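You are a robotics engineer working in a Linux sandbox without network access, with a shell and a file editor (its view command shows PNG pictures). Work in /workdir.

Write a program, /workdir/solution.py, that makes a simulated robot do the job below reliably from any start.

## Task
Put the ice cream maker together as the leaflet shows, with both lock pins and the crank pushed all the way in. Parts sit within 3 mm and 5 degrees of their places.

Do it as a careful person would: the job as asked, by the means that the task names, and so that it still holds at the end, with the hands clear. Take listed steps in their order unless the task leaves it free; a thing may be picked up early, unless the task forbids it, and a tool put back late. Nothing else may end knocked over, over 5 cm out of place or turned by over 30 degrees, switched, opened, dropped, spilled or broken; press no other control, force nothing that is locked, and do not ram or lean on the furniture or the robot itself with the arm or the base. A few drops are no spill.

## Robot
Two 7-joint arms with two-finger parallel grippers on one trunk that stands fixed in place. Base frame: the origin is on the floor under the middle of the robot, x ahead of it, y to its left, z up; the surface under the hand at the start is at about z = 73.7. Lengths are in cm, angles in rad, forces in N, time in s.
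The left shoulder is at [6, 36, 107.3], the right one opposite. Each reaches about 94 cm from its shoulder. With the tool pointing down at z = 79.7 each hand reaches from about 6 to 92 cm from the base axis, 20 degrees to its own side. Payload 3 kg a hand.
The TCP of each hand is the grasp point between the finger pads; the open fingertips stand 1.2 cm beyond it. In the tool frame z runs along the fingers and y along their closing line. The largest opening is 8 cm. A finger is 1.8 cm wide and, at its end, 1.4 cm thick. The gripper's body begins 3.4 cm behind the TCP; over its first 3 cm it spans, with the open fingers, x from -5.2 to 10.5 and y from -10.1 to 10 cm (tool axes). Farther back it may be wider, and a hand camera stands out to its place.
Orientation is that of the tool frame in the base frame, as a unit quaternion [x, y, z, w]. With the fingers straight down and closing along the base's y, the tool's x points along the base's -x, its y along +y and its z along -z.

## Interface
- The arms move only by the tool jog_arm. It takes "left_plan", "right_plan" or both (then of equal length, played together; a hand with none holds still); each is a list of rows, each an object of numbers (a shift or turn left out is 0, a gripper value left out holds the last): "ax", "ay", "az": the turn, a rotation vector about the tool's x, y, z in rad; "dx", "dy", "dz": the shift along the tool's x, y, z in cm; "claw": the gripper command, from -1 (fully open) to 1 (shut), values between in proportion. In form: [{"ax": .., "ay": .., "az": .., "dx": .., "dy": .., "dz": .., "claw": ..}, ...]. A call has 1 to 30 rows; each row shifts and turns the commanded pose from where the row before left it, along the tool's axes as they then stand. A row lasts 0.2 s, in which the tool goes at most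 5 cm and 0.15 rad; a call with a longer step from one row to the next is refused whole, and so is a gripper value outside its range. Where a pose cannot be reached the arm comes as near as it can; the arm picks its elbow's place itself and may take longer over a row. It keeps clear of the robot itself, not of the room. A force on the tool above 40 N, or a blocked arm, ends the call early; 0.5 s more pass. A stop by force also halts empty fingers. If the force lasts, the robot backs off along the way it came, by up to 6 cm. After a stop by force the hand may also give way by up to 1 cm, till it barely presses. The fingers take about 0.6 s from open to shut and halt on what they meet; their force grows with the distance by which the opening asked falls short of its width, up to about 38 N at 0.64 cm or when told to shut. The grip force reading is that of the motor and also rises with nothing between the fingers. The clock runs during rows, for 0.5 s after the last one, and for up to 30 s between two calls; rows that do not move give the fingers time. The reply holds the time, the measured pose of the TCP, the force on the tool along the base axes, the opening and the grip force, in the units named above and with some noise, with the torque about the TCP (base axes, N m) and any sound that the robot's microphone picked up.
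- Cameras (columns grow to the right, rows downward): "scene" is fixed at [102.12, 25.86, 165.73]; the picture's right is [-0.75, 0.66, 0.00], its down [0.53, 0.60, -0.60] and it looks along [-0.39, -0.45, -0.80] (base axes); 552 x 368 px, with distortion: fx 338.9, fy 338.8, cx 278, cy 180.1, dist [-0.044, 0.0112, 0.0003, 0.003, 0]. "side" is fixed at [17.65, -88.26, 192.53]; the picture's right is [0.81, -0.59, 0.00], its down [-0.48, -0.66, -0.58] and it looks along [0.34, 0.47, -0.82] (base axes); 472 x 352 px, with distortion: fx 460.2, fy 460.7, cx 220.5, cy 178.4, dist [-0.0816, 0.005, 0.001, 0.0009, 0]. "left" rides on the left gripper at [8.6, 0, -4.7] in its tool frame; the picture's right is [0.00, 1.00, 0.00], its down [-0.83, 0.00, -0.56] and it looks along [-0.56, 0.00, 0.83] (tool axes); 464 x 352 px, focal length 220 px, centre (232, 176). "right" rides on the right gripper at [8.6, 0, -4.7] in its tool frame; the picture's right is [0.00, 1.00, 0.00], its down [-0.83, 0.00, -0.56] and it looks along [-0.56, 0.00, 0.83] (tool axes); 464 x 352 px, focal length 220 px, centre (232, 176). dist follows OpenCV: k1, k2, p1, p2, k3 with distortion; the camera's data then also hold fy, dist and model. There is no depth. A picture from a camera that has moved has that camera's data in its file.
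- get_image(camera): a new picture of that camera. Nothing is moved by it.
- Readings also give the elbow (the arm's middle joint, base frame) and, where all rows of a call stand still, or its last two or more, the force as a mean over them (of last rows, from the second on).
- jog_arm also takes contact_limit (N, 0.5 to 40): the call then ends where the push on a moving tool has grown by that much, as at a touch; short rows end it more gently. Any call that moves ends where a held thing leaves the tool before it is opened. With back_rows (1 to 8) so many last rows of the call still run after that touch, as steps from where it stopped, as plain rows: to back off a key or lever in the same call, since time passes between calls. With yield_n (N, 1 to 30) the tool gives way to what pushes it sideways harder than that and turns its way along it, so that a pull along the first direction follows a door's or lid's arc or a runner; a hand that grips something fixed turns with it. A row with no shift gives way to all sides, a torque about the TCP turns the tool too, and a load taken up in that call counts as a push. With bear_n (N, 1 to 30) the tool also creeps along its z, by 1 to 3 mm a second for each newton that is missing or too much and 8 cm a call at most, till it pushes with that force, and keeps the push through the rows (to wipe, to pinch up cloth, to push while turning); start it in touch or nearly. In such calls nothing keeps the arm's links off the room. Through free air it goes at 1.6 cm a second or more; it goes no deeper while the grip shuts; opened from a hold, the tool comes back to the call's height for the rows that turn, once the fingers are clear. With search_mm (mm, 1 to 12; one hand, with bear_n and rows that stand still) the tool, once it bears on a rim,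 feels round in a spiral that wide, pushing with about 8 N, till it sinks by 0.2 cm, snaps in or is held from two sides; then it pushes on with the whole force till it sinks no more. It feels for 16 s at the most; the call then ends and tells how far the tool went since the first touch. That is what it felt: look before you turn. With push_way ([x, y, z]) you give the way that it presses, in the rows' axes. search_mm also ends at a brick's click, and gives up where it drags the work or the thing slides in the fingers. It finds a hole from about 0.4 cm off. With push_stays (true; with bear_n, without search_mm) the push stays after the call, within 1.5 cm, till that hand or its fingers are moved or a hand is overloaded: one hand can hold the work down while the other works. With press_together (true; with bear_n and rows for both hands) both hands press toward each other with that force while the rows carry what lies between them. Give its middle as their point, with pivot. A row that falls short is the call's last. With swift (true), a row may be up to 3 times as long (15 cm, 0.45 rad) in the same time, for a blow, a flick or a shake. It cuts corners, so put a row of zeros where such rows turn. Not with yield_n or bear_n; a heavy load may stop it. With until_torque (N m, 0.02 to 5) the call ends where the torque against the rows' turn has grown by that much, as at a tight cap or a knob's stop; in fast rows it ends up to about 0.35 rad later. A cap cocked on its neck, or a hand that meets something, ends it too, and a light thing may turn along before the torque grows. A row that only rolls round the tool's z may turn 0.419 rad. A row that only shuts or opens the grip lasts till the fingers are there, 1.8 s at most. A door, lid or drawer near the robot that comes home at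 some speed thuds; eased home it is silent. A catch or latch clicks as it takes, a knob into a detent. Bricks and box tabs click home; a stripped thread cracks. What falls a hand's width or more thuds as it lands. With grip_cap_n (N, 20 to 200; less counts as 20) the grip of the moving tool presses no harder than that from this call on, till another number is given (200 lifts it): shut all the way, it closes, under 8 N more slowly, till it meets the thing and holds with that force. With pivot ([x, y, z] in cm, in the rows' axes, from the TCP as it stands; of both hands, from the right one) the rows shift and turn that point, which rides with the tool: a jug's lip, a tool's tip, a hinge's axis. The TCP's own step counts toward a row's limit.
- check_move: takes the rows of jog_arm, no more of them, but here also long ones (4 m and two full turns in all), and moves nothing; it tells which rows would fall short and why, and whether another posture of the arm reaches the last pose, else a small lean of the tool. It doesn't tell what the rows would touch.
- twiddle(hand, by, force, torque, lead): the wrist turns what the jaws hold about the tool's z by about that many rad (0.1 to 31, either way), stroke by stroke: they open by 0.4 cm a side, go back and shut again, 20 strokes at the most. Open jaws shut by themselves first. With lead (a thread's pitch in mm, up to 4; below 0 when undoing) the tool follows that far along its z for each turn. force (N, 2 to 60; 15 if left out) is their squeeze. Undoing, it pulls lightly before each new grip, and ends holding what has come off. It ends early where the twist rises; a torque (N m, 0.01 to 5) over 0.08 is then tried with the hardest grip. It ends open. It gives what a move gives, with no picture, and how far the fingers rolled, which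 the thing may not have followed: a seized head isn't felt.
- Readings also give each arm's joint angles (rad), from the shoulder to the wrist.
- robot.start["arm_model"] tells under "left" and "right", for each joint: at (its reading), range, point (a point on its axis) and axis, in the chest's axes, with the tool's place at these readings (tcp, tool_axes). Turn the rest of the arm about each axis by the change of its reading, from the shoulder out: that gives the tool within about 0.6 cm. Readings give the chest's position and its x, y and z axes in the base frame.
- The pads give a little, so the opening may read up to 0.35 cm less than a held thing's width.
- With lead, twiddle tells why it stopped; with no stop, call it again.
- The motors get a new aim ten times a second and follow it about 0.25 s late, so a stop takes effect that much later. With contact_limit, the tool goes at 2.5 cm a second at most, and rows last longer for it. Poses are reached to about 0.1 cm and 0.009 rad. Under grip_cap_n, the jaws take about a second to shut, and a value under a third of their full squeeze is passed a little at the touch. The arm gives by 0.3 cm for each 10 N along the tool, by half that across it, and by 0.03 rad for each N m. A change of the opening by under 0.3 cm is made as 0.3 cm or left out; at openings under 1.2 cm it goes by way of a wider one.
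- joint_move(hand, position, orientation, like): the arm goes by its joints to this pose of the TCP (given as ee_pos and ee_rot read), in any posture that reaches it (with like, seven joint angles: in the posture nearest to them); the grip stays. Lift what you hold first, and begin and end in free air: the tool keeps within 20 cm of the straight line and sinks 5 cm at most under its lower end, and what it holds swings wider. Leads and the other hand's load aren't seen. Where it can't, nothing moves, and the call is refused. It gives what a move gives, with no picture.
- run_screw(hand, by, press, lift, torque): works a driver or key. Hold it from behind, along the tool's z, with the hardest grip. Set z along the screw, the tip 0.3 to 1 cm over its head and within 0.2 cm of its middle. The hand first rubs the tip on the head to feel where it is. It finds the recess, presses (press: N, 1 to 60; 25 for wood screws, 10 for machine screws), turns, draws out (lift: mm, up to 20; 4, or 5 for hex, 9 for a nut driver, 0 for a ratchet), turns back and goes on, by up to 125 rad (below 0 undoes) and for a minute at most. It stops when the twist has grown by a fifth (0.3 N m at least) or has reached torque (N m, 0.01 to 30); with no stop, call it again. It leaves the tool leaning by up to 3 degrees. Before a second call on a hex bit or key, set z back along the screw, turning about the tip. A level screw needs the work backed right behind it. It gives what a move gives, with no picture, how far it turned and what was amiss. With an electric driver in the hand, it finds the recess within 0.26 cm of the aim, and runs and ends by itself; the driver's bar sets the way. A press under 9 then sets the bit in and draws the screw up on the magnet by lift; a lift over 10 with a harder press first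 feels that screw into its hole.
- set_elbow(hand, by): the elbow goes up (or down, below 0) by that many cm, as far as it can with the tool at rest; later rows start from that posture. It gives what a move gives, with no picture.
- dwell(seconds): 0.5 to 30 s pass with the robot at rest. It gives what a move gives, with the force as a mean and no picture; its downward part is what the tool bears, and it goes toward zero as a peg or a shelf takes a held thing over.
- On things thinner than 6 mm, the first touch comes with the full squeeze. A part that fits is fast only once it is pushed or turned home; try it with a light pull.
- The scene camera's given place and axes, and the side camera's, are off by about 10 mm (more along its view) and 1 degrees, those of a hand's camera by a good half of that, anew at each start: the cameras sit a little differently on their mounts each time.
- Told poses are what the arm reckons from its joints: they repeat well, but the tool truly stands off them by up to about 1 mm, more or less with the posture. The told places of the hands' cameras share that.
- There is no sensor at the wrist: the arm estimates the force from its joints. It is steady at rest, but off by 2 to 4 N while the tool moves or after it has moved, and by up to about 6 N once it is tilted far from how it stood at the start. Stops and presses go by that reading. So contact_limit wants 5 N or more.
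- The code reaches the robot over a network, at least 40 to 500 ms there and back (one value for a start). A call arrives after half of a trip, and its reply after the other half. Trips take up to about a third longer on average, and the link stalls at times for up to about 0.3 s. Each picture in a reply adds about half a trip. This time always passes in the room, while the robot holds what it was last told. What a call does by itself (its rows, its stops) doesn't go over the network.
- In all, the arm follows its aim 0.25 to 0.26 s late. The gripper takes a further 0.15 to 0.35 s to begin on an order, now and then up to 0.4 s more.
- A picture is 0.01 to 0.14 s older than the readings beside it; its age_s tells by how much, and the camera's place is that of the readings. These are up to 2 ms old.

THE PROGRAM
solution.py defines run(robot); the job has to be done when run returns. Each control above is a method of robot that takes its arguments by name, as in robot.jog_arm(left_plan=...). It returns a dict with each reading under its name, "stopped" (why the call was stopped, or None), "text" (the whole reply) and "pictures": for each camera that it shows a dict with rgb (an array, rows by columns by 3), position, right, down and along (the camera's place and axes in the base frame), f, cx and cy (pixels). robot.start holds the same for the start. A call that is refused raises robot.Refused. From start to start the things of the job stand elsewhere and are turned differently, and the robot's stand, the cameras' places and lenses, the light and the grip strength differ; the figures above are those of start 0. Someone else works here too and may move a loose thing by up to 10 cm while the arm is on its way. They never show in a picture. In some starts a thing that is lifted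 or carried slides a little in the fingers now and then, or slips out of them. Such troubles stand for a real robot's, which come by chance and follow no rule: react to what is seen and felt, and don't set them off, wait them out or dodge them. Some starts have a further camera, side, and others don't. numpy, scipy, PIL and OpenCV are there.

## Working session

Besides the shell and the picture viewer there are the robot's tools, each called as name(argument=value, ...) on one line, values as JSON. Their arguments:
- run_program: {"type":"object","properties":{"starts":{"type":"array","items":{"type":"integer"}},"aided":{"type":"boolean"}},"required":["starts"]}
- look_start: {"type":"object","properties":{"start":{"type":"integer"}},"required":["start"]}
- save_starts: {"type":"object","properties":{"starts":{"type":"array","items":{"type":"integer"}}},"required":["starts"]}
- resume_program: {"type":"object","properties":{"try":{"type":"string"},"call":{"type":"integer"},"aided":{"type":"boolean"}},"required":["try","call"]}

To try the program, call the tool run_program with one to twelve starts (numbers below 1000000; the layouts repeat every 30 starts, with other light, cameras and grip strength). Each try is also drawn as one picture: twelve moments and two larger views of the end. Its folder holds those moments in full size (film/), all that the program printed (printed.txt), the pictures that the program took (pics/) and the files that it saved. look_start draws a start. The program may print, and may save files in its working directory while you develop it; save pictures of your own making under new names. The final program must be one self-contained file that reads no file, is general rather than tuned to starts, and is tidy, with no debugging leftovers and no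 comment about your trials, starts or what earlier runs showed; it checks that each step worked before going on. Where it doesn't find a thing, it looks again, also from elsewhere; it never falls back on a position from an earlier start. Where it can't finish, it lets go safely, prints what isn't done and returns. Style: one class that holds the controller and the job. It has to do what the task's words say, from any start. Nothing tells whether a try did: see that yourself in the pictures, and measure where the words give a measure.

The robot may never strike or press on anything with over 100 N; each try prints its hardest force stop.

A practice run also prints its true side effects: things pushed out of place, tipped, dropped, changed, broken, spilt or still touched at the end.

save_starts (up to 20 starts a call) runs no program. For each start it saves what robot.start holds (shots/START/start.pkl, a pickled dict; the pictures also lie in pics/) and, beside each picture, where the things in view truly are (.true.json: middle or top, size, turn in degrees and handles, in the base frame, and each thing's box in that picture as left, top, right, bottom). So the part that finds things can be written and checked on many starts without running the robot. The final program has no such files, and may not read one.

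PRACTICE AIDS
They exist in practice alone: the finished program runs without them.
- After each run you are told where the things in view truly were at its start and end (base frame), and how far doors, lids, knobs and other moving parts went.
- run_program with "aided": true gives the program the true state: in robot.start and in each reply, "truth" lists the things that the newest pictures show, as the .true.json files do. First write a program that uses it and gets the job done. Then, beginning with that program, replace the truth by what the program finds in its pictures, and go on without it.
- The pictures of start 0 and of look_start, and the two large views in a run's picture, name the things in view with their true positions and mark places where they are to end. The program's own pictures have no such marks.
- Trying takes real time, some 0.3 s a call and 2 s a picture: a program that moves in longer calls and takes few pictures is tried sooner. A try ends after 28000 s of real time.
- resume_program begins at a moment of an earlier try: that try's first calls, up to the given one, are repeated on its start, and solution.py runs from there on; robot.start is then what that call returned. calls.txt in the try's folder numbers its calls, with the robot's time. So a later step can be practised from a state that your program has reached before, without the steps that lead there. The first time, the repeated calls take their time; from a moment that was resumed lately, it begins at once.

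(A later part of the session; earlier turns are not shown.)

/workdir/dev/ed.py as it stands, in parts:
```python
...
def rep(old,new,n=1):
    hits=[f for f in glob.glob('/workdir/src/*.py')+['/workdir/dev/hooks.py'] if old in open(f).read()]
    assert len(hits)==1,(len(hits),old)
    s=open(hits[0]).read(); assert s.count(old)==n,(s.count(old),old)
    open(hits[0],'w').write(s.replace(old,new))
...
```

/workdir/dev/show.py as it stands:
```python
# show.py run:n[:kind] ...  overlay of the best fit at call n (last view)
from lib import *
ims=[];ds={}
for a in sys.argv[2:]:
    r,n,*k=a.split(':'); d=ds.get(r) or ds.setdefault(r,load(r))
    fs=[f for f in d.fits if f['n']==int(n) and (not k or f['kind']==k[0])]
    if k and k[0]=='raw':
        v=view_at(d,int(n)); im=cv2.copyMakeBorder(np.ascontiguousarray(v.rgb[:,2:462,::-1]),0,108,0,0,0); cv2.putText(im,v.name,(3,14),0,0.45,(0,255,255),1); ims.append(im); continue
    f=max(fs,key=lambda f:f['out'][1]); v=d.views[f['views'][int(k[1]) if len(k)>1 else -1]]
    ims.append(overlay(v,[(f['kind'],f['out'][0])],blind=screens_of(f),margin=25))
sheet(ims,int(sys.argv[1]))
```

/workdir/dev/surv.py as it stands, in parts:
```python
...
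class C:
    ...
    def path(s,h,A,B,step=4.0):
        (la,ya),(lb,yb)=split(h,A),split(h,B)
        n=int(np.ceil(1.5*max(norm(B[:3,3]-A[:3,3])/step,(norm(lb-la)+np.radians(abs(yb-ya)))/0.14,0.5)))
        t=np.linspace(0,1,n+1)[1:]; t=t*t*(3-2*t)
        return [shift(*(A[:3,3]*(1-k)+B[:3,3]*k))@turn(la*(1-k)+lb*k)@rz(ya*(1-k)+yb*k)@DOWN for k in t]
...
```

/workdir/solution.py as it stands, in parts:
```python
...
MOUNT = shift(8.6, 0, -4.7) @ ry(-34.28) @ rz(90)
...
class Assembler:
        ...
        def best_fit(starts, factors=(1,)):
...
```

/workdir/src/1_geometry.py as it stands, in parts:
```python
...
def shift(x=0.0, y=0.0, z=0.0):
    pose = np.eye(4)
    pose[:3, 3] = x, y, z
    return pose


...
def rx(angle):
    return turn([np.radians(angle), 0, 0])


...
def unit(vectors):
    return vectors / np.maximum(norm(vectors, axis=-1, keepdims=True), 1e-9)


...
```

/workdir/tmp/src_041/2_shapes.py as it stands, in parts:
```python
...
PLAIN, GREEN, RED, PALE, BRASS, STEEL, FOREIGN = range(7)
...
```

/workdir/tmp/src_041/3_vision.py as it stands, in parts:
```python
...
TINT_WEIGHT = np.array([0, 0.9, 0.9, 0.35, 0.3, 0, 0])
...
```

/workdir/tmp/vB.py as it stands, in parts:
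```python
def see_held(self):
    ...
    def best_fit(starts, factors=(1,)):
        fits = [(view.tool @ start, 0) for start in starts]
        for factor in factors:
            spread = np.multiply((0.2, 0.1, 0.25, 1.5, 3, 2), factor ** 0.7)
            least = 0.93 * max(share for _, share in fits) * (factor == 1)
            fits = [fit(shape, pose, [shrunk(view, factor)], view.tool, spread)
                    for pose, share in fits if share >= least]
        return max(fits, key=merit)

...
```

```bash
cd /workdir/dev; python3 - <<'E'
B=open('/workdir/tmp/vB.py').read()
def w(n,s,pre=''): open(f'/workdir/tmp/v{n}.py','w').write('EDGE_WEIGHT[STEEL]=0.3; TINT_WEIGHT[RED]=0.9; TINT_WEIGHT[GREEN]=0.9\n'+pre+'\n'+s)
Y=B.replace('(0.2, 0.1, 0.25, 1.5, 3, 2)','(0.2, 0.02, 0.25, 1.5, 3, 2)')
w('Y',Y); w('S',B,'EDGE_WEIGHT[STEEL]=0.8'); w('R',B,'TINT_WEIGHT[RED]=0.5'); w('G',B,'TINT_WEIGHT[RED]=0.5; TINT_WEIGHT[GREEN]=0.5')
E
python3 hv.py crank ../tmp/vY.py ../tmp/vS.py > ../tmp/o1.txt & python3 hv.py crank ../tmp/vR.py ../tmp/vG.py > ../tmp/o2.txt; wait; cat ../tmp/o1.txt ../tmp/o2.txt | cut -c1-100; python3 show.py 3 034_start256:375 040_start275:422 044_start368:427
```

```text
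crank ../tmp/vY.py
    all 281 rms [0.   1.44 0.2  0.18] med [0.   0.54 0.1  0.08]
    last 70 rms [0.   1.11 0.15 0.17] med [0.   0.56 0.11 0.08]
    bad 33 033/250:405 033/250:407 033/250:409 033/250:413 034/256:371 034/256:373 034/256:375 034/2
crank ../tmp/vS.py
    all 281 rms [0.   2.08 0.19 0.21] med [0.   0.51 0.1  0.09]
    last 70 rms [0.   1.99 0.14 0.2 ] med [0.   0.45 0.09 0.08]
    bad 36 033/249:388 033/250:405 033/250:407 033/250:409 033/250:413 034/256:371 034/256:373 034/2
crank ../tmp/vR.py
    all 281 rms [0.   1.69 0.19 0.19] med [0.   0.54 0.11 0.09]
    last 70 rms [0.   1.35 0.15 0.17] med [0.   0.52 0.11 0.09]
    bad 36 033/250:405 033/250:407 033/250:413 033/255:459 033/255:461 034/256:371 034/256:373 034/2
crank ../tmp/vG.py
    all 281 rms [0.   1.59 0.18 0.16] med [0.   0.57 0.11 0.09]
    last 70 rms [0.   1.32 0.14 0.15] med [0.   0.55 0.11 0.09]
    bad 28 033/249:381 033/249:383 033/249:385 033/249:388 033/250:405 033/250:407 033/250:409 033/2
```

View /workdir/tmp/a.png

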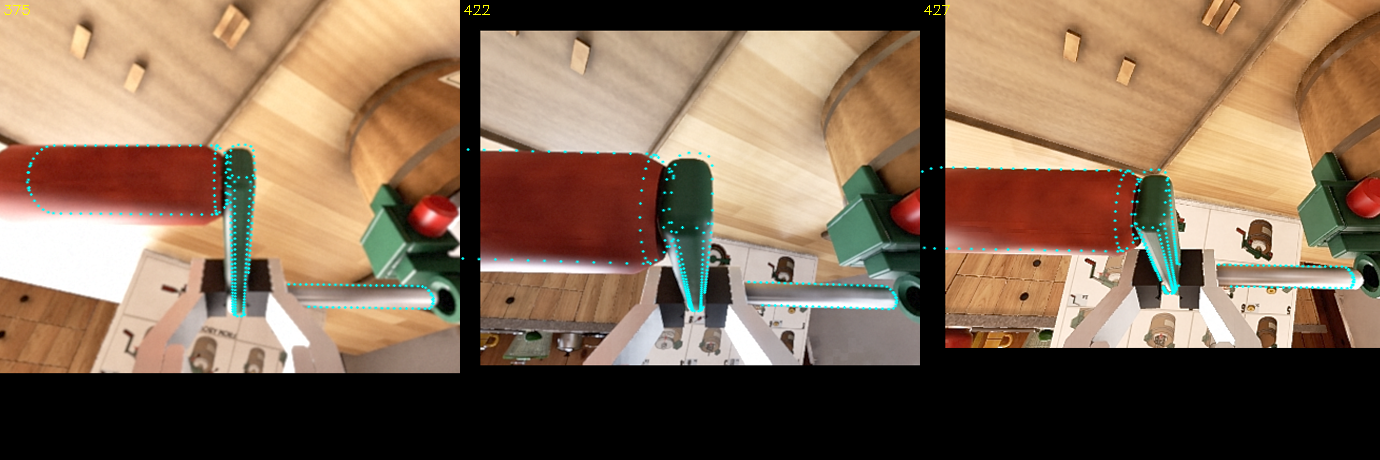

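```bash
cd /workdir; cat tmp/vB.py; wc -l src/*; grep -n "def see_held" -A75 src/5_job.py src/4_parts.py src/3_vision.py | head -130
```

```text
def see_held(self):
    """Measures how the held part sits in the fingers; gives the picture, with the part as a blind spot."""
    held, view = self.held, self.picture(self.held.hand)
    shape = SHAPES[kind_of(held.name)]

    def merit(result):
        return result[1] / (1 + 1.6 * norm(rotvec(inv(view.tool @ held.pose) @ result[0])))

    def best_fit(starts, factors=(1,)):
        fits = [(view.tool @ start, 0) for start in starts]
        for factor in factors:
            spread = np.multiply((0.2, 0.1, 0.25, 1.5, 3, 2), factor ** 0.7)
            least = 0.93 * max(share for _, share in fits) * (factor == 1)
            fits = [fit(shape, pose, [shrunk(view, factor)], view.tool, spread)
                    for pose, share in fits if share >= least]
        return max(fits, key=merit)

    ray = unit(held.pose[:3, 3] - MOUNT[:3, 3])
    pose, share = rival = best_fit([shift(*k * ray) @ held.pose @ rx(a) for k, a in product((0, -0.5, 0.5), (0, -3, 3))])
    if shape.radius < 3.5:
        # A wide search for the tilt of a small part would go astray.
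        rival = best_fit([shift(x, 0, z) @ held.pose for x, z in product((-0.3, 0, 0.3), (-0.2, 0.2, 0.5))])
    elif share < 0.85 * held.share or held.name == "frame":
        rolled = held.name == "frame" and abs(self.opening(held.hand) - held.gap) > 0.12
        turns = [*map(ry, range(-20, 21, 10)), *map(rx, (-24, -16, -8, 8, 16, 24) * rolled)]
        rival = best_fit([shift(z=z) @ turned @ held.pose for z, turned in product((-0.2, 0.4), turns)], (4, 2, 1))
    if rival[1] > 1.1 * share:
        pose, share = max((pose, share), rival, key=merit)
    held.pose, held.share, held.gap = inv(view.tool) @ pose, share, self.opening(held.hand)
    view.blind = np.concatenate([view.blind, transform(pose, shape.triangles)])
    return view

   85 src/1_geometry.py
  128 src/2_shapes.py
  285 src/3_vision.py
  144 src/4_parts.py
  918 src/5_job.py
 1560 total
src/5_job.py:416:    def see_held(self):
src/5_job.py-417-        """Measures how the held part sits in the fingers; gives the picture, with the part as a blind spot."""
src/5_job.py-418-        held, view = self.held, self.picture(self.held.hand)
src/5_job.py-419-        shape = SHAPES[kind_of(held.name)]
src/5_job.py-420-
src/5_job.py-421-        def merit(result):
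src/5_job.py-422-            return result[1] / (1 + 1.6 * norm(rotvec(inv(view.tool @ held.pose) @ result[0])))
src/5_job.py-423-
src/5_job.py-424-        def best_fit(starts, factors=(1,)):
src/5_job.py-425-            fits = [(view.tool @ start, 0) for start in starts]
src/5_job.py-426-            for factor in factors:
src/5_job.py-427-                spread = np.multiply((0.2, 0.1, 0.25, 1.5, 3, 2), factor ** 0.7)
src/5_job.py-428-                least = 0.93 * max(share for _, share in fits) * (factor == 1)
src/5_job.py-429-                fits = [fit(shape, pose, [shrunk(view, factor)], view.tool, spread)
src/5_job.py-430-                        for pose, share in fits if share >= least]
src/5_job.py-431-            return max(fits, key=merit)
src/5_job.py-432-
src/5_job.py-433-        pose, share = rival = best_fit([held.pose])
src/5_job.py-434-        if shape.radius < 3.5:
src/5_job.py-435-            # A wide search for the tilt of a small part would go astray.
src/5_job.py-436-            rival = best_fit([shift(x, 0, z) @ held.pose for x, z in product((-0.3, 0, 0.3), (-0.2, 0.2, 0.5))])
src/5_job.py-437-        elif share < 0.85 * held.share or held.name == "frame":
src/5_job.py-438-            rolled = held.name == "frame" and abs(self.opening(held.hand) - held.gap) > 0.12
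src/5_job.py-439-            turns = [*map(ry, range(-20, 21, 10)), *map(rx, (-24, -16, -8, 8, 16, 24) * rolled)]
src/5_job.py-440-            rival = best_fit([shift(z=z) @ turned @ held.pose for z, turned in product((-0.2, 0.4), turns)], (4, 2, 1))
src/5_job.py-441-        if rival[1] > 1.1 * share:
src/5_job.py-442-            pose, share = max((pose, share), rival, key=merit)
src/5_job.py-443-        held.pose, held.share, held.gap = inv(view.tool) @ pose, share, self.opening(held.hand)
src/5_job.py-444-        view.blind = np.concatenate([view.blind, transform(pose, shape.triangles)])
src/5_job.py-445-        return view
src/5_job.py-446-
src/5_job.py-447-    # ------------------------------------------------------------ the tub's place
src/5_job.py-448-
src/5_job.py-449-    def station_costs(self, tubs):
src/5_job.py-450-        """What the steps still to do cost the arms with the tub at each of these poses."""
src/5_job.py-451-        def best(hand, tools):
src/5_job.py-452-            return self.strain(hand, tubs[:, None] @ np.array(tools)).min(1).clip(0, 50)
src/5_job.py-453-
src/5_job.py-454-        # The right hand works before the label, which must therefore not face the left arm.
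src/5_job.py-455-        facing = wrap(heading(tubs[:, :2, 1].T) - heading((tubs[:, :3, 3] - self.shoulders["left"]).T))
src/5_job.py-456-        handle = STEPS["crank"].seat @ shift(5, 0, -7.5)
src/5_job.py-457-        costs = [((58 - abs(facing)).clip(0) / 6) ** 2,
src/5_job.py-458-                 best("right", [handle @ rx(swing) @ pointing(180, 20) for swing in (0, 25)])]
src/5_job.py-459-        for name, job in STEPS.items():
src/5_job.py-460-            if name not in self.done and job.braces:
src/5_job.py-461-                grip = pointing(90, 20) if name != "crank" else shift(y=-1.75) @ pointing(90, 20)
src/5_job.py-462-                costs += [best(job.hand, [shift(*-job.way * back) @ job.seat @ grip]) for back in (0, job.run + 1)]
src/5_job.py-463-                costs.append(best(OTHER[job.hand], job.braces))
src/5_job.py-464-                if name not in self.riders():
src/5_job.py-465-                    costs.append(3 * (21 - norm((tubs - self.poses[name])[:, :2, 3], axis=1)).clip(0))
src/5_job.py-466-            elif name not in self.done:
src/5_job.py-467-                costs.append(best(job.hand, [shift(z=28) @ pointing(a, p) for a, p in product((0, 180), (-15, 0, 15))]))
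src/5_job.py-468-        return np.transpose(costs)
src/5_job.py-469-
src/5_job.py-470-    def choose_station(self):
src/5_job.py-471-        """A free place and a turn for the tub where both arms work best, with a free straight way to it."""
src/5_job.py-472-        here = self.poses["tub"][:2, 3]
src/5_job.py-473-        spots = here + np.array(list(product(np.arange(-30, 12, 1.5), np.arange(-21, 22, 1.5))))
src/5_job.py-474-        low = cKDTree(self.obstacles("tub", *self.done)[:, :2])
src/5_job.py-475-        way = np.min([low.query(here + k * (spots - here))[0] for k in np.linspace(0, 1, 12)], axis=0)
src/5_job.py-476-        free = (inside(self.ground, spots) > 5.5) & (low.query(spots)[0] > 8.5)
src/5_job.py-477-        free &= way >= min(7.8, low.query(here)[0] - 0.1)
src/5_job.py-478-        for name in STEPS:
src/5_job.py-479-            if name not in self.done:
src/5_job.py-480-                free &= norm(spots - self.poses[name][:2, 3], axis=1) > 18
src/5_job.py-481-        tubs = np.array([shift(*spot, self.table) @ rz(yaw)
src/5_job.py-482-                         for spot, yaw in product([here, *spots[free]], range(-110, 31, 10))])
src/5_job.py-483-        return tubs[np.argmin(self.station_costs(tubs).sum(1) + 0.05 * norm(tubs[:, :2, 3] - here, axis=1))]
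src/5_job.py-484-
src/5_job.py-485-    def slide_tub(self, goal):
src/5_job.py-486-        """Slides and turns the tub toward a pose, as far as one hold goes; tells whether there was a hold."""
src/5_job.py-487-        def way(grip, part):
src/5_job.py-488-            tub = self.poses["tub"]
src/5_job.py-489-            angle = wrap(heading(goal[:, 0]) - heading(tub[:, 0])) * part
src/5_job.py-490-            return [shift(*k * (goal - tub)[:2, 3]) @ tub @ rz(k * angle) @ grip.pose for k in np.linspace(0, 1, 7)]
src/5_job.py-491-
```

```bash
cd /workdir; cat > tmp/e.py <<'EOF'
import sys; sys.path.insert(0,'dev')
from ed import *
rep('''        pose, share = rival = best_fit([held.pose])
''','''        starts = [held.pose]
        if held.name == "crank":
            # Glare along the handle looks like its edge at another distance.
            ray = unit(held.pose[:3, 3] - MOUNT[:3, 3])
            starts = [shift(*k * ray) @ held.pose @ rx(a) for k, a in product((0, -0.5, 0.5), (0, -3, 3))]
        pose, share = rival = best_fit(starts)
''')
EOF
cat dev/ed.py; python3 tmp/e.py; sh dev/build.sh dev/hooks.py; grep -n "Glare" solution.py; cat src/1_geometry.py src/2_shapes.py src/4_parts.py
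```

```text
import glob
def rep(old,new,n=1):
    hits=[f for f in glob.glob('/workdir/src/*.py')+['/workdir/dev/hooks.py'] if old in open(f).read()]
    assert len(hits)==1,(len(hits),old)
    s=open(hits[0]).read(); assert s.count(old)==n,(s.count(old),old)
    open(hits[0],'w').write(s.replace(old,new))
def method(name,new):
    """replace a whole method of the class"""
    import re
    f='/workdir/src/5_job.py'; s=open(f).read()
    m=re.search(r'^    def %s\(.*?(?=^    def |^    # ---|^\ndef )'%name,s,re.S|re.M); assert m,name
    open(f,'w').write(s[:m.start()]+(new.strip('\n')+'\n\n' if new.strip() else '')+s[m.end():])
1650 solution.py
1077:            # Glare along the handle looks like its edge at another distance.
"""Puts the hand-cranked ice cream maker together with two arms and their hand cameras.

The hand cameras are calibrated first, and every thing is found by fitting the edges of its model to their pictures.
The tub is slid to where both arms reach it. Then can, dasher, cover, gear and frame are lowered in, and both pins and
the crank are pushed to their stops while the other hand backs the tub. Each step is inspected, and repeated if need be.

Lengths are in cm, angles in degrees unless they are rotation vectors, and poses are 4 x 4 matrices.
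"""
from contextlib import suppress
from itertools import combinations, islice, product
from types import SimpleNamespace

import cv2
import numpy as np
from numpy.linalg import inv, norm
from scipy.cluster.hierarchy import fclusterdata
from scipy.ndimage import gaussian_filter1d, maximum_filter
from scipy.optimize import least_squares
from scipy.spatial import ConvexHull, cKDTree
from scipy.spatial.transform import Rotation


# ---------------------------------------------------------------- poses

def shift(x=0.0, y=0.0, z=0.0):
    pose = np.eye(4)
    pose[:3, 3] = x, y, z
    return pose


def turn(vector):
    pose = np.eye(4)
    pose[:3, :3] = cv2.Rodrigues(np.array(vector, float))[0]
    return pose


def rx(angle):
    return turn([np.radians(angle), 0, 0])


def ry(angle):
    return turn([0, np.radians(angle), 0])


def rz(angle):
    return turn([0, 0, np.radians(angle)])


def rotvec(pose):
    return Rotation.from_matrix(pose[:3, :3]).as_rotvec()


def transform(pose, points):
    return np.asarray(points) @ pose[:3, :3].T + pose[:3, 3]


def unit(vectors):
    return vectors / np.maximum(norm(vectors, axis=-1, keepdims=True), 1e-9)


def wrap(angle):
    return (angle + 180) % 360 - 180


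def heading(vector):
    return np.degrees(np.arctan2(vector[1], vector[0]))


def between(a, b):
    return np.degrees(np.arctan2(norm(np.cross(a, b)), np.dot(a, b)))


def inside(cloud, spots):
    """Seen from above, how far each spot lies inside a band stretched round a cloud of points."""
    sides = ConvexHull(cloud[:, :2]).equations
    return -(spots[..., :2] @ sides[:, :2].T + sides[:, 2]).max(-1)


def ramp(value, zero, one):
    return np.clip((value - zero) / (one - zero), 0, 1)


SAME = np.eye(4)
DOWN = ry(180)
UP = np.array([0.0, 0.0, 1.0])


# ---------------------------------------------------------------- shapes of the things

PLAIN, GREEN, RED, PALE, BRASS, STEEL, FOREIGN = range(7)
TRAY_FLOOR = 0.6


def solid(outline, profile, colour, pose=SAME):
    """A body made of an outline, scaled and lifted by each (scale, z) of a closed profile."""
    rings = [[(x * scale, y * scale, z) for x, y in outline] for scale, z in profile]
    return transform(pose, rings), colour


def arc(radius, angles):
    return [(radius * np.cos(a), radius * np.sin(a)) for a in np.radians(angles)]


def lathe(profile, colour, pose=SAME, sides=24):
    return solid(arc(1 + (np.pi / sides) ** 2 / 6, np.arange(sides) * 360 / sides), profile, colour, pose)


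def rod(radius, start, end, colour, pose=SAME, bevels=(0.0, 0.0)):
    profile = [(0, start), (radius - bevels[0], start), (radius, start + bevels[0]),
               (radius, end - bevels[1]), (radius - bevels[1], end), (0, end)]
    return lathe(list(dict.fromkeys(profile)), colour, pose, 16)


def prism(outline, start, end, colour, pose=SAME):
    middle = np.mean(outline, axis=0)
    return solid(outline - middle, [(0, start), (1, start), (1, end), (0, end)], colour, pose @ shift(*middle))


def box(xs, ys, zs, colour, pose=SAME):
    return prism([(xs[0], ys[0]), (xs[1], ys[0]), (xs[1], ys[1]), (xs[0], ys[1])], *zs, colour, pose)


def shape_of(solids, spacing, grain=0.0):
    """Triangles of the solids, and marks along every edge that may show as a crease or an outline.

    grain is the size of the details that the solids leave out.
    """
    triangles, colours, marks = [], [], []
    for a, colour in solids:
        b, d = np.roll(a, -1, 1), np.roll(a, -1, 0)
        c = np.roll(b, -1, 0)
        faces = np.stack([np.stack([a, b, c], 2), np.stack([a, c, d], 2)]).reshape(-1, 3, 3)
        faces = faces[norm(np.cross(faces[:, 1] - faces[:, 0], faces[:, 2] - faces[:, 0]), axis=1) > 1e-6]
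        triangles.extend(faces)
        colours.extend([colour] * len(faces))
        normal = unit(np.cross(c - a, d - b))
        for end, other in ((b, np.roll(normal, 1, 0)), (d, np.roll(normal, 1, 1))):
            for p, q, one, two in zip(*(array.reshape(-1, 3) for array in (a, end, normal, other))):
                length = norm(q - p)
                if length > 0.01 and norm(np.cross(one, two)) > 0.02:
                    count = int(np.ceil(length / spacing))
                    marks.extend([*(p + (q - p) * (k + 0.5) / count), *(q - p) / length, *one, *two, length / count]
                                 for k in range(count))
    marks, triangles = np.array(marks), np.array(triangles)
    normals = marks[:, 6:12].reshape(-1, 2, 3)
    middle = (triangles.min((0, 1)) + triangles.max((0, 1))) / 2
    return SimpleNamespace(
        triangles=triangles, colours=np.array(colours), points=marks[:, :3], tangents=marks[:, 3:6],
        normals=normals, lengths=marks[:, 12], crease=normals.prod(1).sum(1) < 0.8, middle=middle,
        radius=norm(triangles - middle, axis=2).max(), grain=grain,
        cloud=marks[np.unique(np.round(marks[:, :3] / 0.6), axis=0, return_index=True)[1], :3])


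def tray_solids():
    profile = [(0, 0), (1, 0), (1, 1.45), (0.96, 1.45), (0.96, TRAY_FLOOR), (0, TRAY_FLOOR)]
    return [solid([(13.25, 15), (-13.25, 15), (-13.25, -15), (13.25, -15)], profile, PLAIN)]


def tub_solids():
    """Origin under the middle, the label and the pin holes toward -y, the crank's side toward +x."""
    solids = [lathe([(0, 0), (6.8, 0), (7.78, 12.5), (7.15, 12.9), (6.2, 1.2), (0, 1.2)], PLAIN, sides=36),
              lathe([(7.3, 9.5), (7.6, 9.5), (7.66, 10.3), (7.3, 10.3)], PLAIN, sides=36)]
    for end in (1, -1):
        solids.append(rod(0.48, 1.5, 1.74, GREEN, shift(8.1 * end, 0, 14.0) @ rx(90)))
        solids += [box(sorted(np.multiply(xs, end)), ys, zs, GREEN) for xs, ys, zs in (
            ((6.92, 9.3), (0.77, 2.03), (12.8, 15.16)), ((6.92, 9.3), (-1.73, -0.77), (12.8, 15.16)),
            ((9.4, 9.78), (-1.73, 2.03), (12.8, 15.16)), ((7.65, 9.78), (-1.73, 2.03), (12.55, 12.8)),
            ((7.72, 8.05), (-0.95, 0.95), (9.6, 12.5)))]
    return solids


def dasher_solids():
    """Origin at the foot; the slots of the paddles are drawn as plain patches."""
    solids = [rod(0.41, 0, 14.2, STEEL, bevels=(0.22, 0.22))]
    for side in map(rz, (0, 90, 180, 270)):
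        solids.append(prism([(0, 2.3), (2.9, 2.3), (3.5, 2.9), (3.5, 9.2), (0, 9.2)], -0.15, 0.15, PALE, side @ rx(90)))
        solids += [box((1.1, 2.7), (-0.16, 0.16), (z - 0.52, z + 0.52), PLAIN, side) for z in (3.85, 5.75, 7.65)]
    return solids


def frame_solids():
    """Origin between the feet, the tube toward +x; the pin holes are drawn as plain patches."""
    dome = [(0, 2.4), (1.97, 2.4), (1.97, 3.35), (2.08, 3.35), (2.08, 5.1), (1.9, 5.4), (1.3, 5.7), (0, 5.8)]
    return [box((-9.27, 9.27), (-0.7, 0.7), (2.43, 3.41), GREEN),
            *(box((6.9, 9.27), (-0.7, 0.7), (0, 2.43), GREEN, rz(end)) for end in (0, 180)),
            *(rod(0.33, -0.71, 0.71, PLAIN, shift(x, 0, 1.22) @ rx(90)) for x in (-8.12, 8.12)),
            lathe(dome, GREEN),
            lathe([(0.7, 0), (1, 0), (1, 8.23), (0.7, 8.23)], GREEN, shift(z=4.4) @ ry(90))]


def crank_solids():
    """Origin where the shaft, which points toward -x, meets the arm, which hangs toward -z."""
    section = [(0.12, -0.75), (0.52, -0.75), (0.64, -0.6), (0.64, 0.6), (0.52, 0.75), (0.12, 0.75), (0, 0.6), (0, -0.6)]
    return [rod(0.5, -8.95, 0.3, STEEL, ry(90), (0.2, 0)), prism(section, -8.22, 0.72, GREEN),
            rod(1.0, 0.75, 6.1, RED, shift(z=-7.5) @ ry(90), (0.28, 0.32))]


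SHAPES = {
    "tray": shape_of(tray_solids(), 0.8),
    "tub": shape_of(tub_solids(), 0.3),
    "framed tub": shape_of(tub_solids() + [(rings + 12.8 * UP, colour) for rings, colour in frame_solids()], 0.35),
    "can": shape_of([lathe([(0, 0), (3.97, 0), (4, 10.8), (3.7, 10.8), (3.7, 0.4), (0, 0.4)], PALE, sides=36)], 0.4),
    "dasher": shape_of(dasher_solids(), 0.4),
    "cover": shape_of([lathe([(0.47, 0), (4.44, 0), (4.44, 1.02), (4.28, 1.2), (1.2, 1.2), (1.2, 2.5), (0.47, 2.5)],
                             PALE, sides=36)], 0.3),
    "gear": shape_of([lathe([(0.47, 0), (1.9, 0), (1.9, 1.2), (0.6, 1.2), (0.47, 1.05)], BRASS, sides=36)], 0.25, 0.2),
    "frame": shape_of(frame_solids(), 0.35),
    "pin": shape_of([rod(0.8, -1.6, 0, RED, rx(-90), (0.19, 0)), rod(0.3, -0.3, 3.2, STEEL, rx(-90), (0, 0.22))], 0.15),
    "crank": shape_of(crank_solids(), 0.3),
}
PADS = shape_of([box((-0.87, 0.87), (4, 4.85), (-0.5, 1.06), PLAIN, rz(side)) for side in (0, 180)], 0.15)
FINGER = shape_of([box((-0.95, 0.95), (0, 1.5), (-0.65, 1.1), PLAIN),
                   prism([(0.8, -0.5), (1.8, -3.4), (3.3, -3.4), (1.7, -0.5)], -1.1, 1.1, PLAIN, ry(90) @ rz(90))], 1.0)


# ---------------------------------------------------------------- the hand, and how each part is taken and fitted

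SIDE = {"left": 1, "right": -1}
OTHER = {"left": "right", "right": "left"}
TRAY = {"left": "tray 1", "right": "tray 2"}
# The hand behind the fingers, as boxes in the tool frame: body, plug, camera, its strut, wrist.
HAND_BOXES = np.array([[(-2.3, 2.3), (-10.2, 10.2), (-11, -3.4)], [(-5.2, 0), (-1.6, 1.6), (-7.8, -4.3)],
                       [(7, 10.5), (-1.7, 1.7), (-8, -4.4)], [(0, 8), (-1.2, 1.2), (-10, -6.5)],
                       [(-5, 5), (-10, 5), (-24, -11)]])
HAND_CORNERS = np.array([corner for sides in HAND_BOXES for corner in product(*sides)])
HAND_CLOUD = np.array([point for sides in HAND_BOXES
                       for point in product(*(np.linspace(a, b, int((b - a) / 2) + 2) for a, b in sides))])
FINGER_BOX = np.array([[(-0.95, 0.95), (0, 1.45), (-3.4, 1.2)]])
FINGER_FLARE = 0.58
FREE_HEIGHT = 21.5
ARM_LENGTH = 71.85
# By how many cm a newton two arms give that press against each other.
GIVE = 0.06


def box_distance(boxes, points):
    outside = np.maximum(boxes[:, None, :, 0] - points, points - boxes[:, None, :, 1])
    return norm(outside.clip(0), axis=2).min(initial=99)


def pointing(yaw=0, pitch=0):
    """The tool down with its camera looking along yaw, then swung by pitch to point that way too."""
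    return rz(yaw) @ ry(-pitch) @ DOWN


def tip_drop(pitch):
    """How far the lowest edge of pitched fingertips lies under the TCP."""
    return 1.2 * np.cos(np.radians(pitch)) + 0.9 * abs(np.sin(np.radians(pitch)))


def looking(point, yaw, slant, distance, roll=0):
    """The tool pose from which the hand's camera looks at a point."""
    return shift(*point) @ rz(yaw) @ ry(180 - slant) @ rz(90 + roll) @ shift(z=-distance) @ inv(MOUNT)


def touching(point, yaw, pitches, swings=(0,)):
    """Tool poses whose shut fingertips meet an upright face at a point, coming along yaw."""
    return [shift(*point) @ rz(yaw) @ rx(swing) @ pointing(0, pitch) @ shift(0.9, 0, -1.2) @ rz(flip)
            for pitch, swing, flip in product(pitches, swings, (0, 180))]


def grips(poses, width, opening, cost=0.0):
    """Tool poses in a part's frame, each also with the hand turned round."""
    return [SimpleNamespace(pose=pose @ rz(flip), width=width, opening=opening, cost=cost)
            for pose, flip in product(poses, HALVES)]


def across_frame(x, z, aside, depth, leans, pitches=(0,)):
    """Tool poses that lean to either side round a line along the frame, the tips depth past it."""
    return [shift(x, 0, z) @ rx(side * lean) @ shift(0, -side * aside, tip_drop(pitch) - depth) @ pointing(0, pitch)
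            for side, lean, pitch in product((1, -1), leans, pitches)]


def over_crank(along, down, depth, yaw):
    """Tool poses on a crank that lies on either side, along its shaft and down its arm, the tips depth under it."""
    return [rx(90 * side) @ shift(along, -down * side, tip_drop(pitch) - depth) @ pointing(yaw, pitch)
            for side, pitch in product((1, -1), PITCHES)]


# A grip that costs this much only serves to fetch a part, which is then taken anew.
FETCH = 25
ROUND = range(0, 360, 30)
HALVES = (0, 180)
PITCHES = (0, -10, 10, -20, 20, -30, 30, -40, 40)
GRIPS = {
    "tray": grips([rz(a) @ shift(x, 13 if a % 180 else 14.7, 2) @ DOWN
                   for a, x in product(ROUND[::3], (0, -6, 6))], 0.6, 2.6),
    "tub": grips([rz(a) @ shift(0, 7.25, z) @ DOWN for a, z in product(range(0, 360, 15), (11.6, 12.9))
                  if abs(a % 180 - 90) > 25], 1.0, 3.2),
    "bracket": grips([shift(-8.9, 0.15, 14) @ pointing(0, p) for p in (0, 20, 40)], 3.7, 6),
    "pinned bracket": grips([shift(-8.7, -0.66, 14) @ pointing(0, p) for p in (0, 20, 40)], 5.3, 7.5),
    "can": grips([rz(a) @ shift(0, 3.85, 10.1) @ pointing(0, p) for a, p in product(ROUND, PITCHES)], 0.38, 2)
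    + grips([rz(a) @ shift(0, 3.85, 10.4) @ pointing(0, p)
             for a, p in product(HALVES, (-62, -50, 50, 62))], 0.38, 2, FETCH),
    "dasher": grips([shift(z=13) @ pointing(a, p) for a, p in product((0, 45, 90, 135), PITCHES)], 0.8, 4)
    + grips([shift(z=1.1) @ pointing(a, p) for a, p in product((45, 135, 225, 315), (90, 105, 120))], 0.8, 3, FETCH),
    "cover": grips([shift(z=1.42 + tip_drop(p)) @ pointing(a, p) for a, p in product(ROUND[:6], PITCHES)], 2.3, 5),
    "gear": grips([shift(z=0.2 + tip_drop(p)) @ pointing(a, p) for a, p in product(ROUND[:6], PITCHES)], 4.0, 6.5),
    "frame": grips([shift(z=3.4) @ pointing(a, p) for a, p in product((0, -20, 20, -32, 32), PITCHES)], 4.1, 6.5)
    + grips([shift(-5.2, 0, 2.9) @ pointing(0, p) for p in PITCHES], 1.4, 4, 7)
    + grips(across_frame(3.6, 4.4, 0.1, 0.85, (25, 30, 35, 37, 38)), 2.2, 4.4, FETCH)
    + grips(across_frame(6, 4.4, 0.1, 0.85, (15, 30)), 2.2, 4.4, FETCH)
    + grips(across_frame(-5.2, 2.9, 0, 0.7, (90,), PITCHES[:7]), 1.0, 2.6, FETCH)
    + grips(across_frame(5.2, 4.4, 0.55, 1.2, (70, 80, 90), PITCHES[:7]), 3.1, 4.4, FETCH),
    "pin": grips([shift(0, -1.5, tip_drop(p) - 0.72) @ pointing(90, p) for p in (0, 10, 15, 20, 25, 30, 40)], 1.5, 3.2)
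    + grips([shift(0, y, tip_drop(p) - 0.6) @ pointing(90, p)
             for y, p in product((-1.4, -0.8, -0.2), PITCHES)], 1.5, 2.4, FETCH)
    + grips([shift(0, 0.8, tip_drop(p) - 0.6) @ pointing(0, p) for p in PITCHES], 4.7, 6, FETCH + 2),
    "crank": grips(over_crank(0.32, 1.75, 0.85, 90), 0.72, 2.2) + grips(over_crank(3.3, 7.5, 0.75, 0), 1.95, 3.8, FETCH)
    + grips(over_crank(-3, 0, 0.45, 0) + over_crank(-6, 0, 0.4, 0), 0.95, 2.6, FETCH + 1),
}
# The share of a thing's edges that pictures must confirm for it to be found beyond doubt.
SURE = {"tray": 0.36, "tub": 0.3, "can": 0.45, "dasher": 0.36, "cover": 0.45,
        "gear": 0.29, "frame": 0.34, "pin": 0.3, "crank": 0.36}
# How a thing may lie on a level top, the usual way first, each with the turn after which it looks the same (0: any).
RESTS = {
    "tray": [(SAME, 180)],
    "tub": [(SAME, 180)],
    "can": [(SAME, 0), (shift(z=4) @ ry(90), 360)],
    "dasher": [(SAME, 90), (shift(z=2.58) @ ry(90) @ rz(45), 360)],
    "cover": [(SAME, 0)],
    "gear": [(SAME, 0)],
    "frame": [(shift(z=z) @ rx(tilt), 360) for z, tilt in ((0, 0), (0.66, 70), (2.08, 90), (0.66, -70), (2.08, -90))],
    "pin": [(shift(z=0.8), 360)],
    "crank": [(shift(z=1) @ rx(side), 360) for side in (-90, 90)],
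}


def step(hand, seat, turns, way, run, force=0, braces=None, presses=None):
    """A step of the leaflet: the seat in the tub's frame, the turns that the part may have there, the way it goes
    in and the length over which it is guided. A push fit also has the force that starts it, the places where
    the other hand backs the tub, and those where fingertips can press it."""
    return SimpleNamespace(hand=hand, seat=seat, turns=turns, way=np.array(way, float), run=run,
                           force=force, braces=braces, presses=presses)


STEPS = {
    "can": step("left", shift(z=1.2), ROUND, -UP, 11.7),
    "dasher": step("left", shift(z=1.6), (0, 90, 180, 270), -UP, 10.4),
    "cover": step("left", shift(z=11.2), ROUND, -UP, 4.6),
    "gear": step("left", shift(z=13.7), ROUND, -UP, 2.1),
    "frame": step("right", shift(z=12.8), HALVES, -UP, 2.4),
    "pin 1": step("right", shift(8.07, -1.75, 14.0), range(0, 360, 15), (0, 1, 0), 3.2, 17,
                  touching((8.1, 2.1, 14.4), -90, (35, 45, 55), (0, 8, 15)), touching((0, -1.6, 0), 90, (35, 45))),
    "pin 2": step("right", shift(-8.07, -1.75, 14.0), range(0, 360, 15), (0, 1, 0), 3.2, 17,
                  touching((-8.1, 2.1, 14.4), -90, (35, 45, 55), (0, 15, 30)), touching((0, -1.6, 0), 90, (35, 45))),
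    "crank": step("right", shift(10.9, 0, 17.2), (60, 75, 90, 270, 285, 300), (-1, 0, 0), 6.3, 27,
                  touching((-9.85, 0, 14.5), 0, (25, 40), (-20, 0, 20)),
                  touching((0.64, 0, 0), 180, (30,), (-20, 0, 20))),
}
# Tool poses, about the root of the crank's handle, that hold it midway through a stroke.
HANDLE_HOLDS = [shift(x=5) @ rx(swing) @ pointing(180, pitch) @ shift(z=-0.3)
                for pitch, swing in product((12, 20), (-12, 0, 12, 25, 37, 50))]


def kind_of(name):
    return name.split()[0]
```

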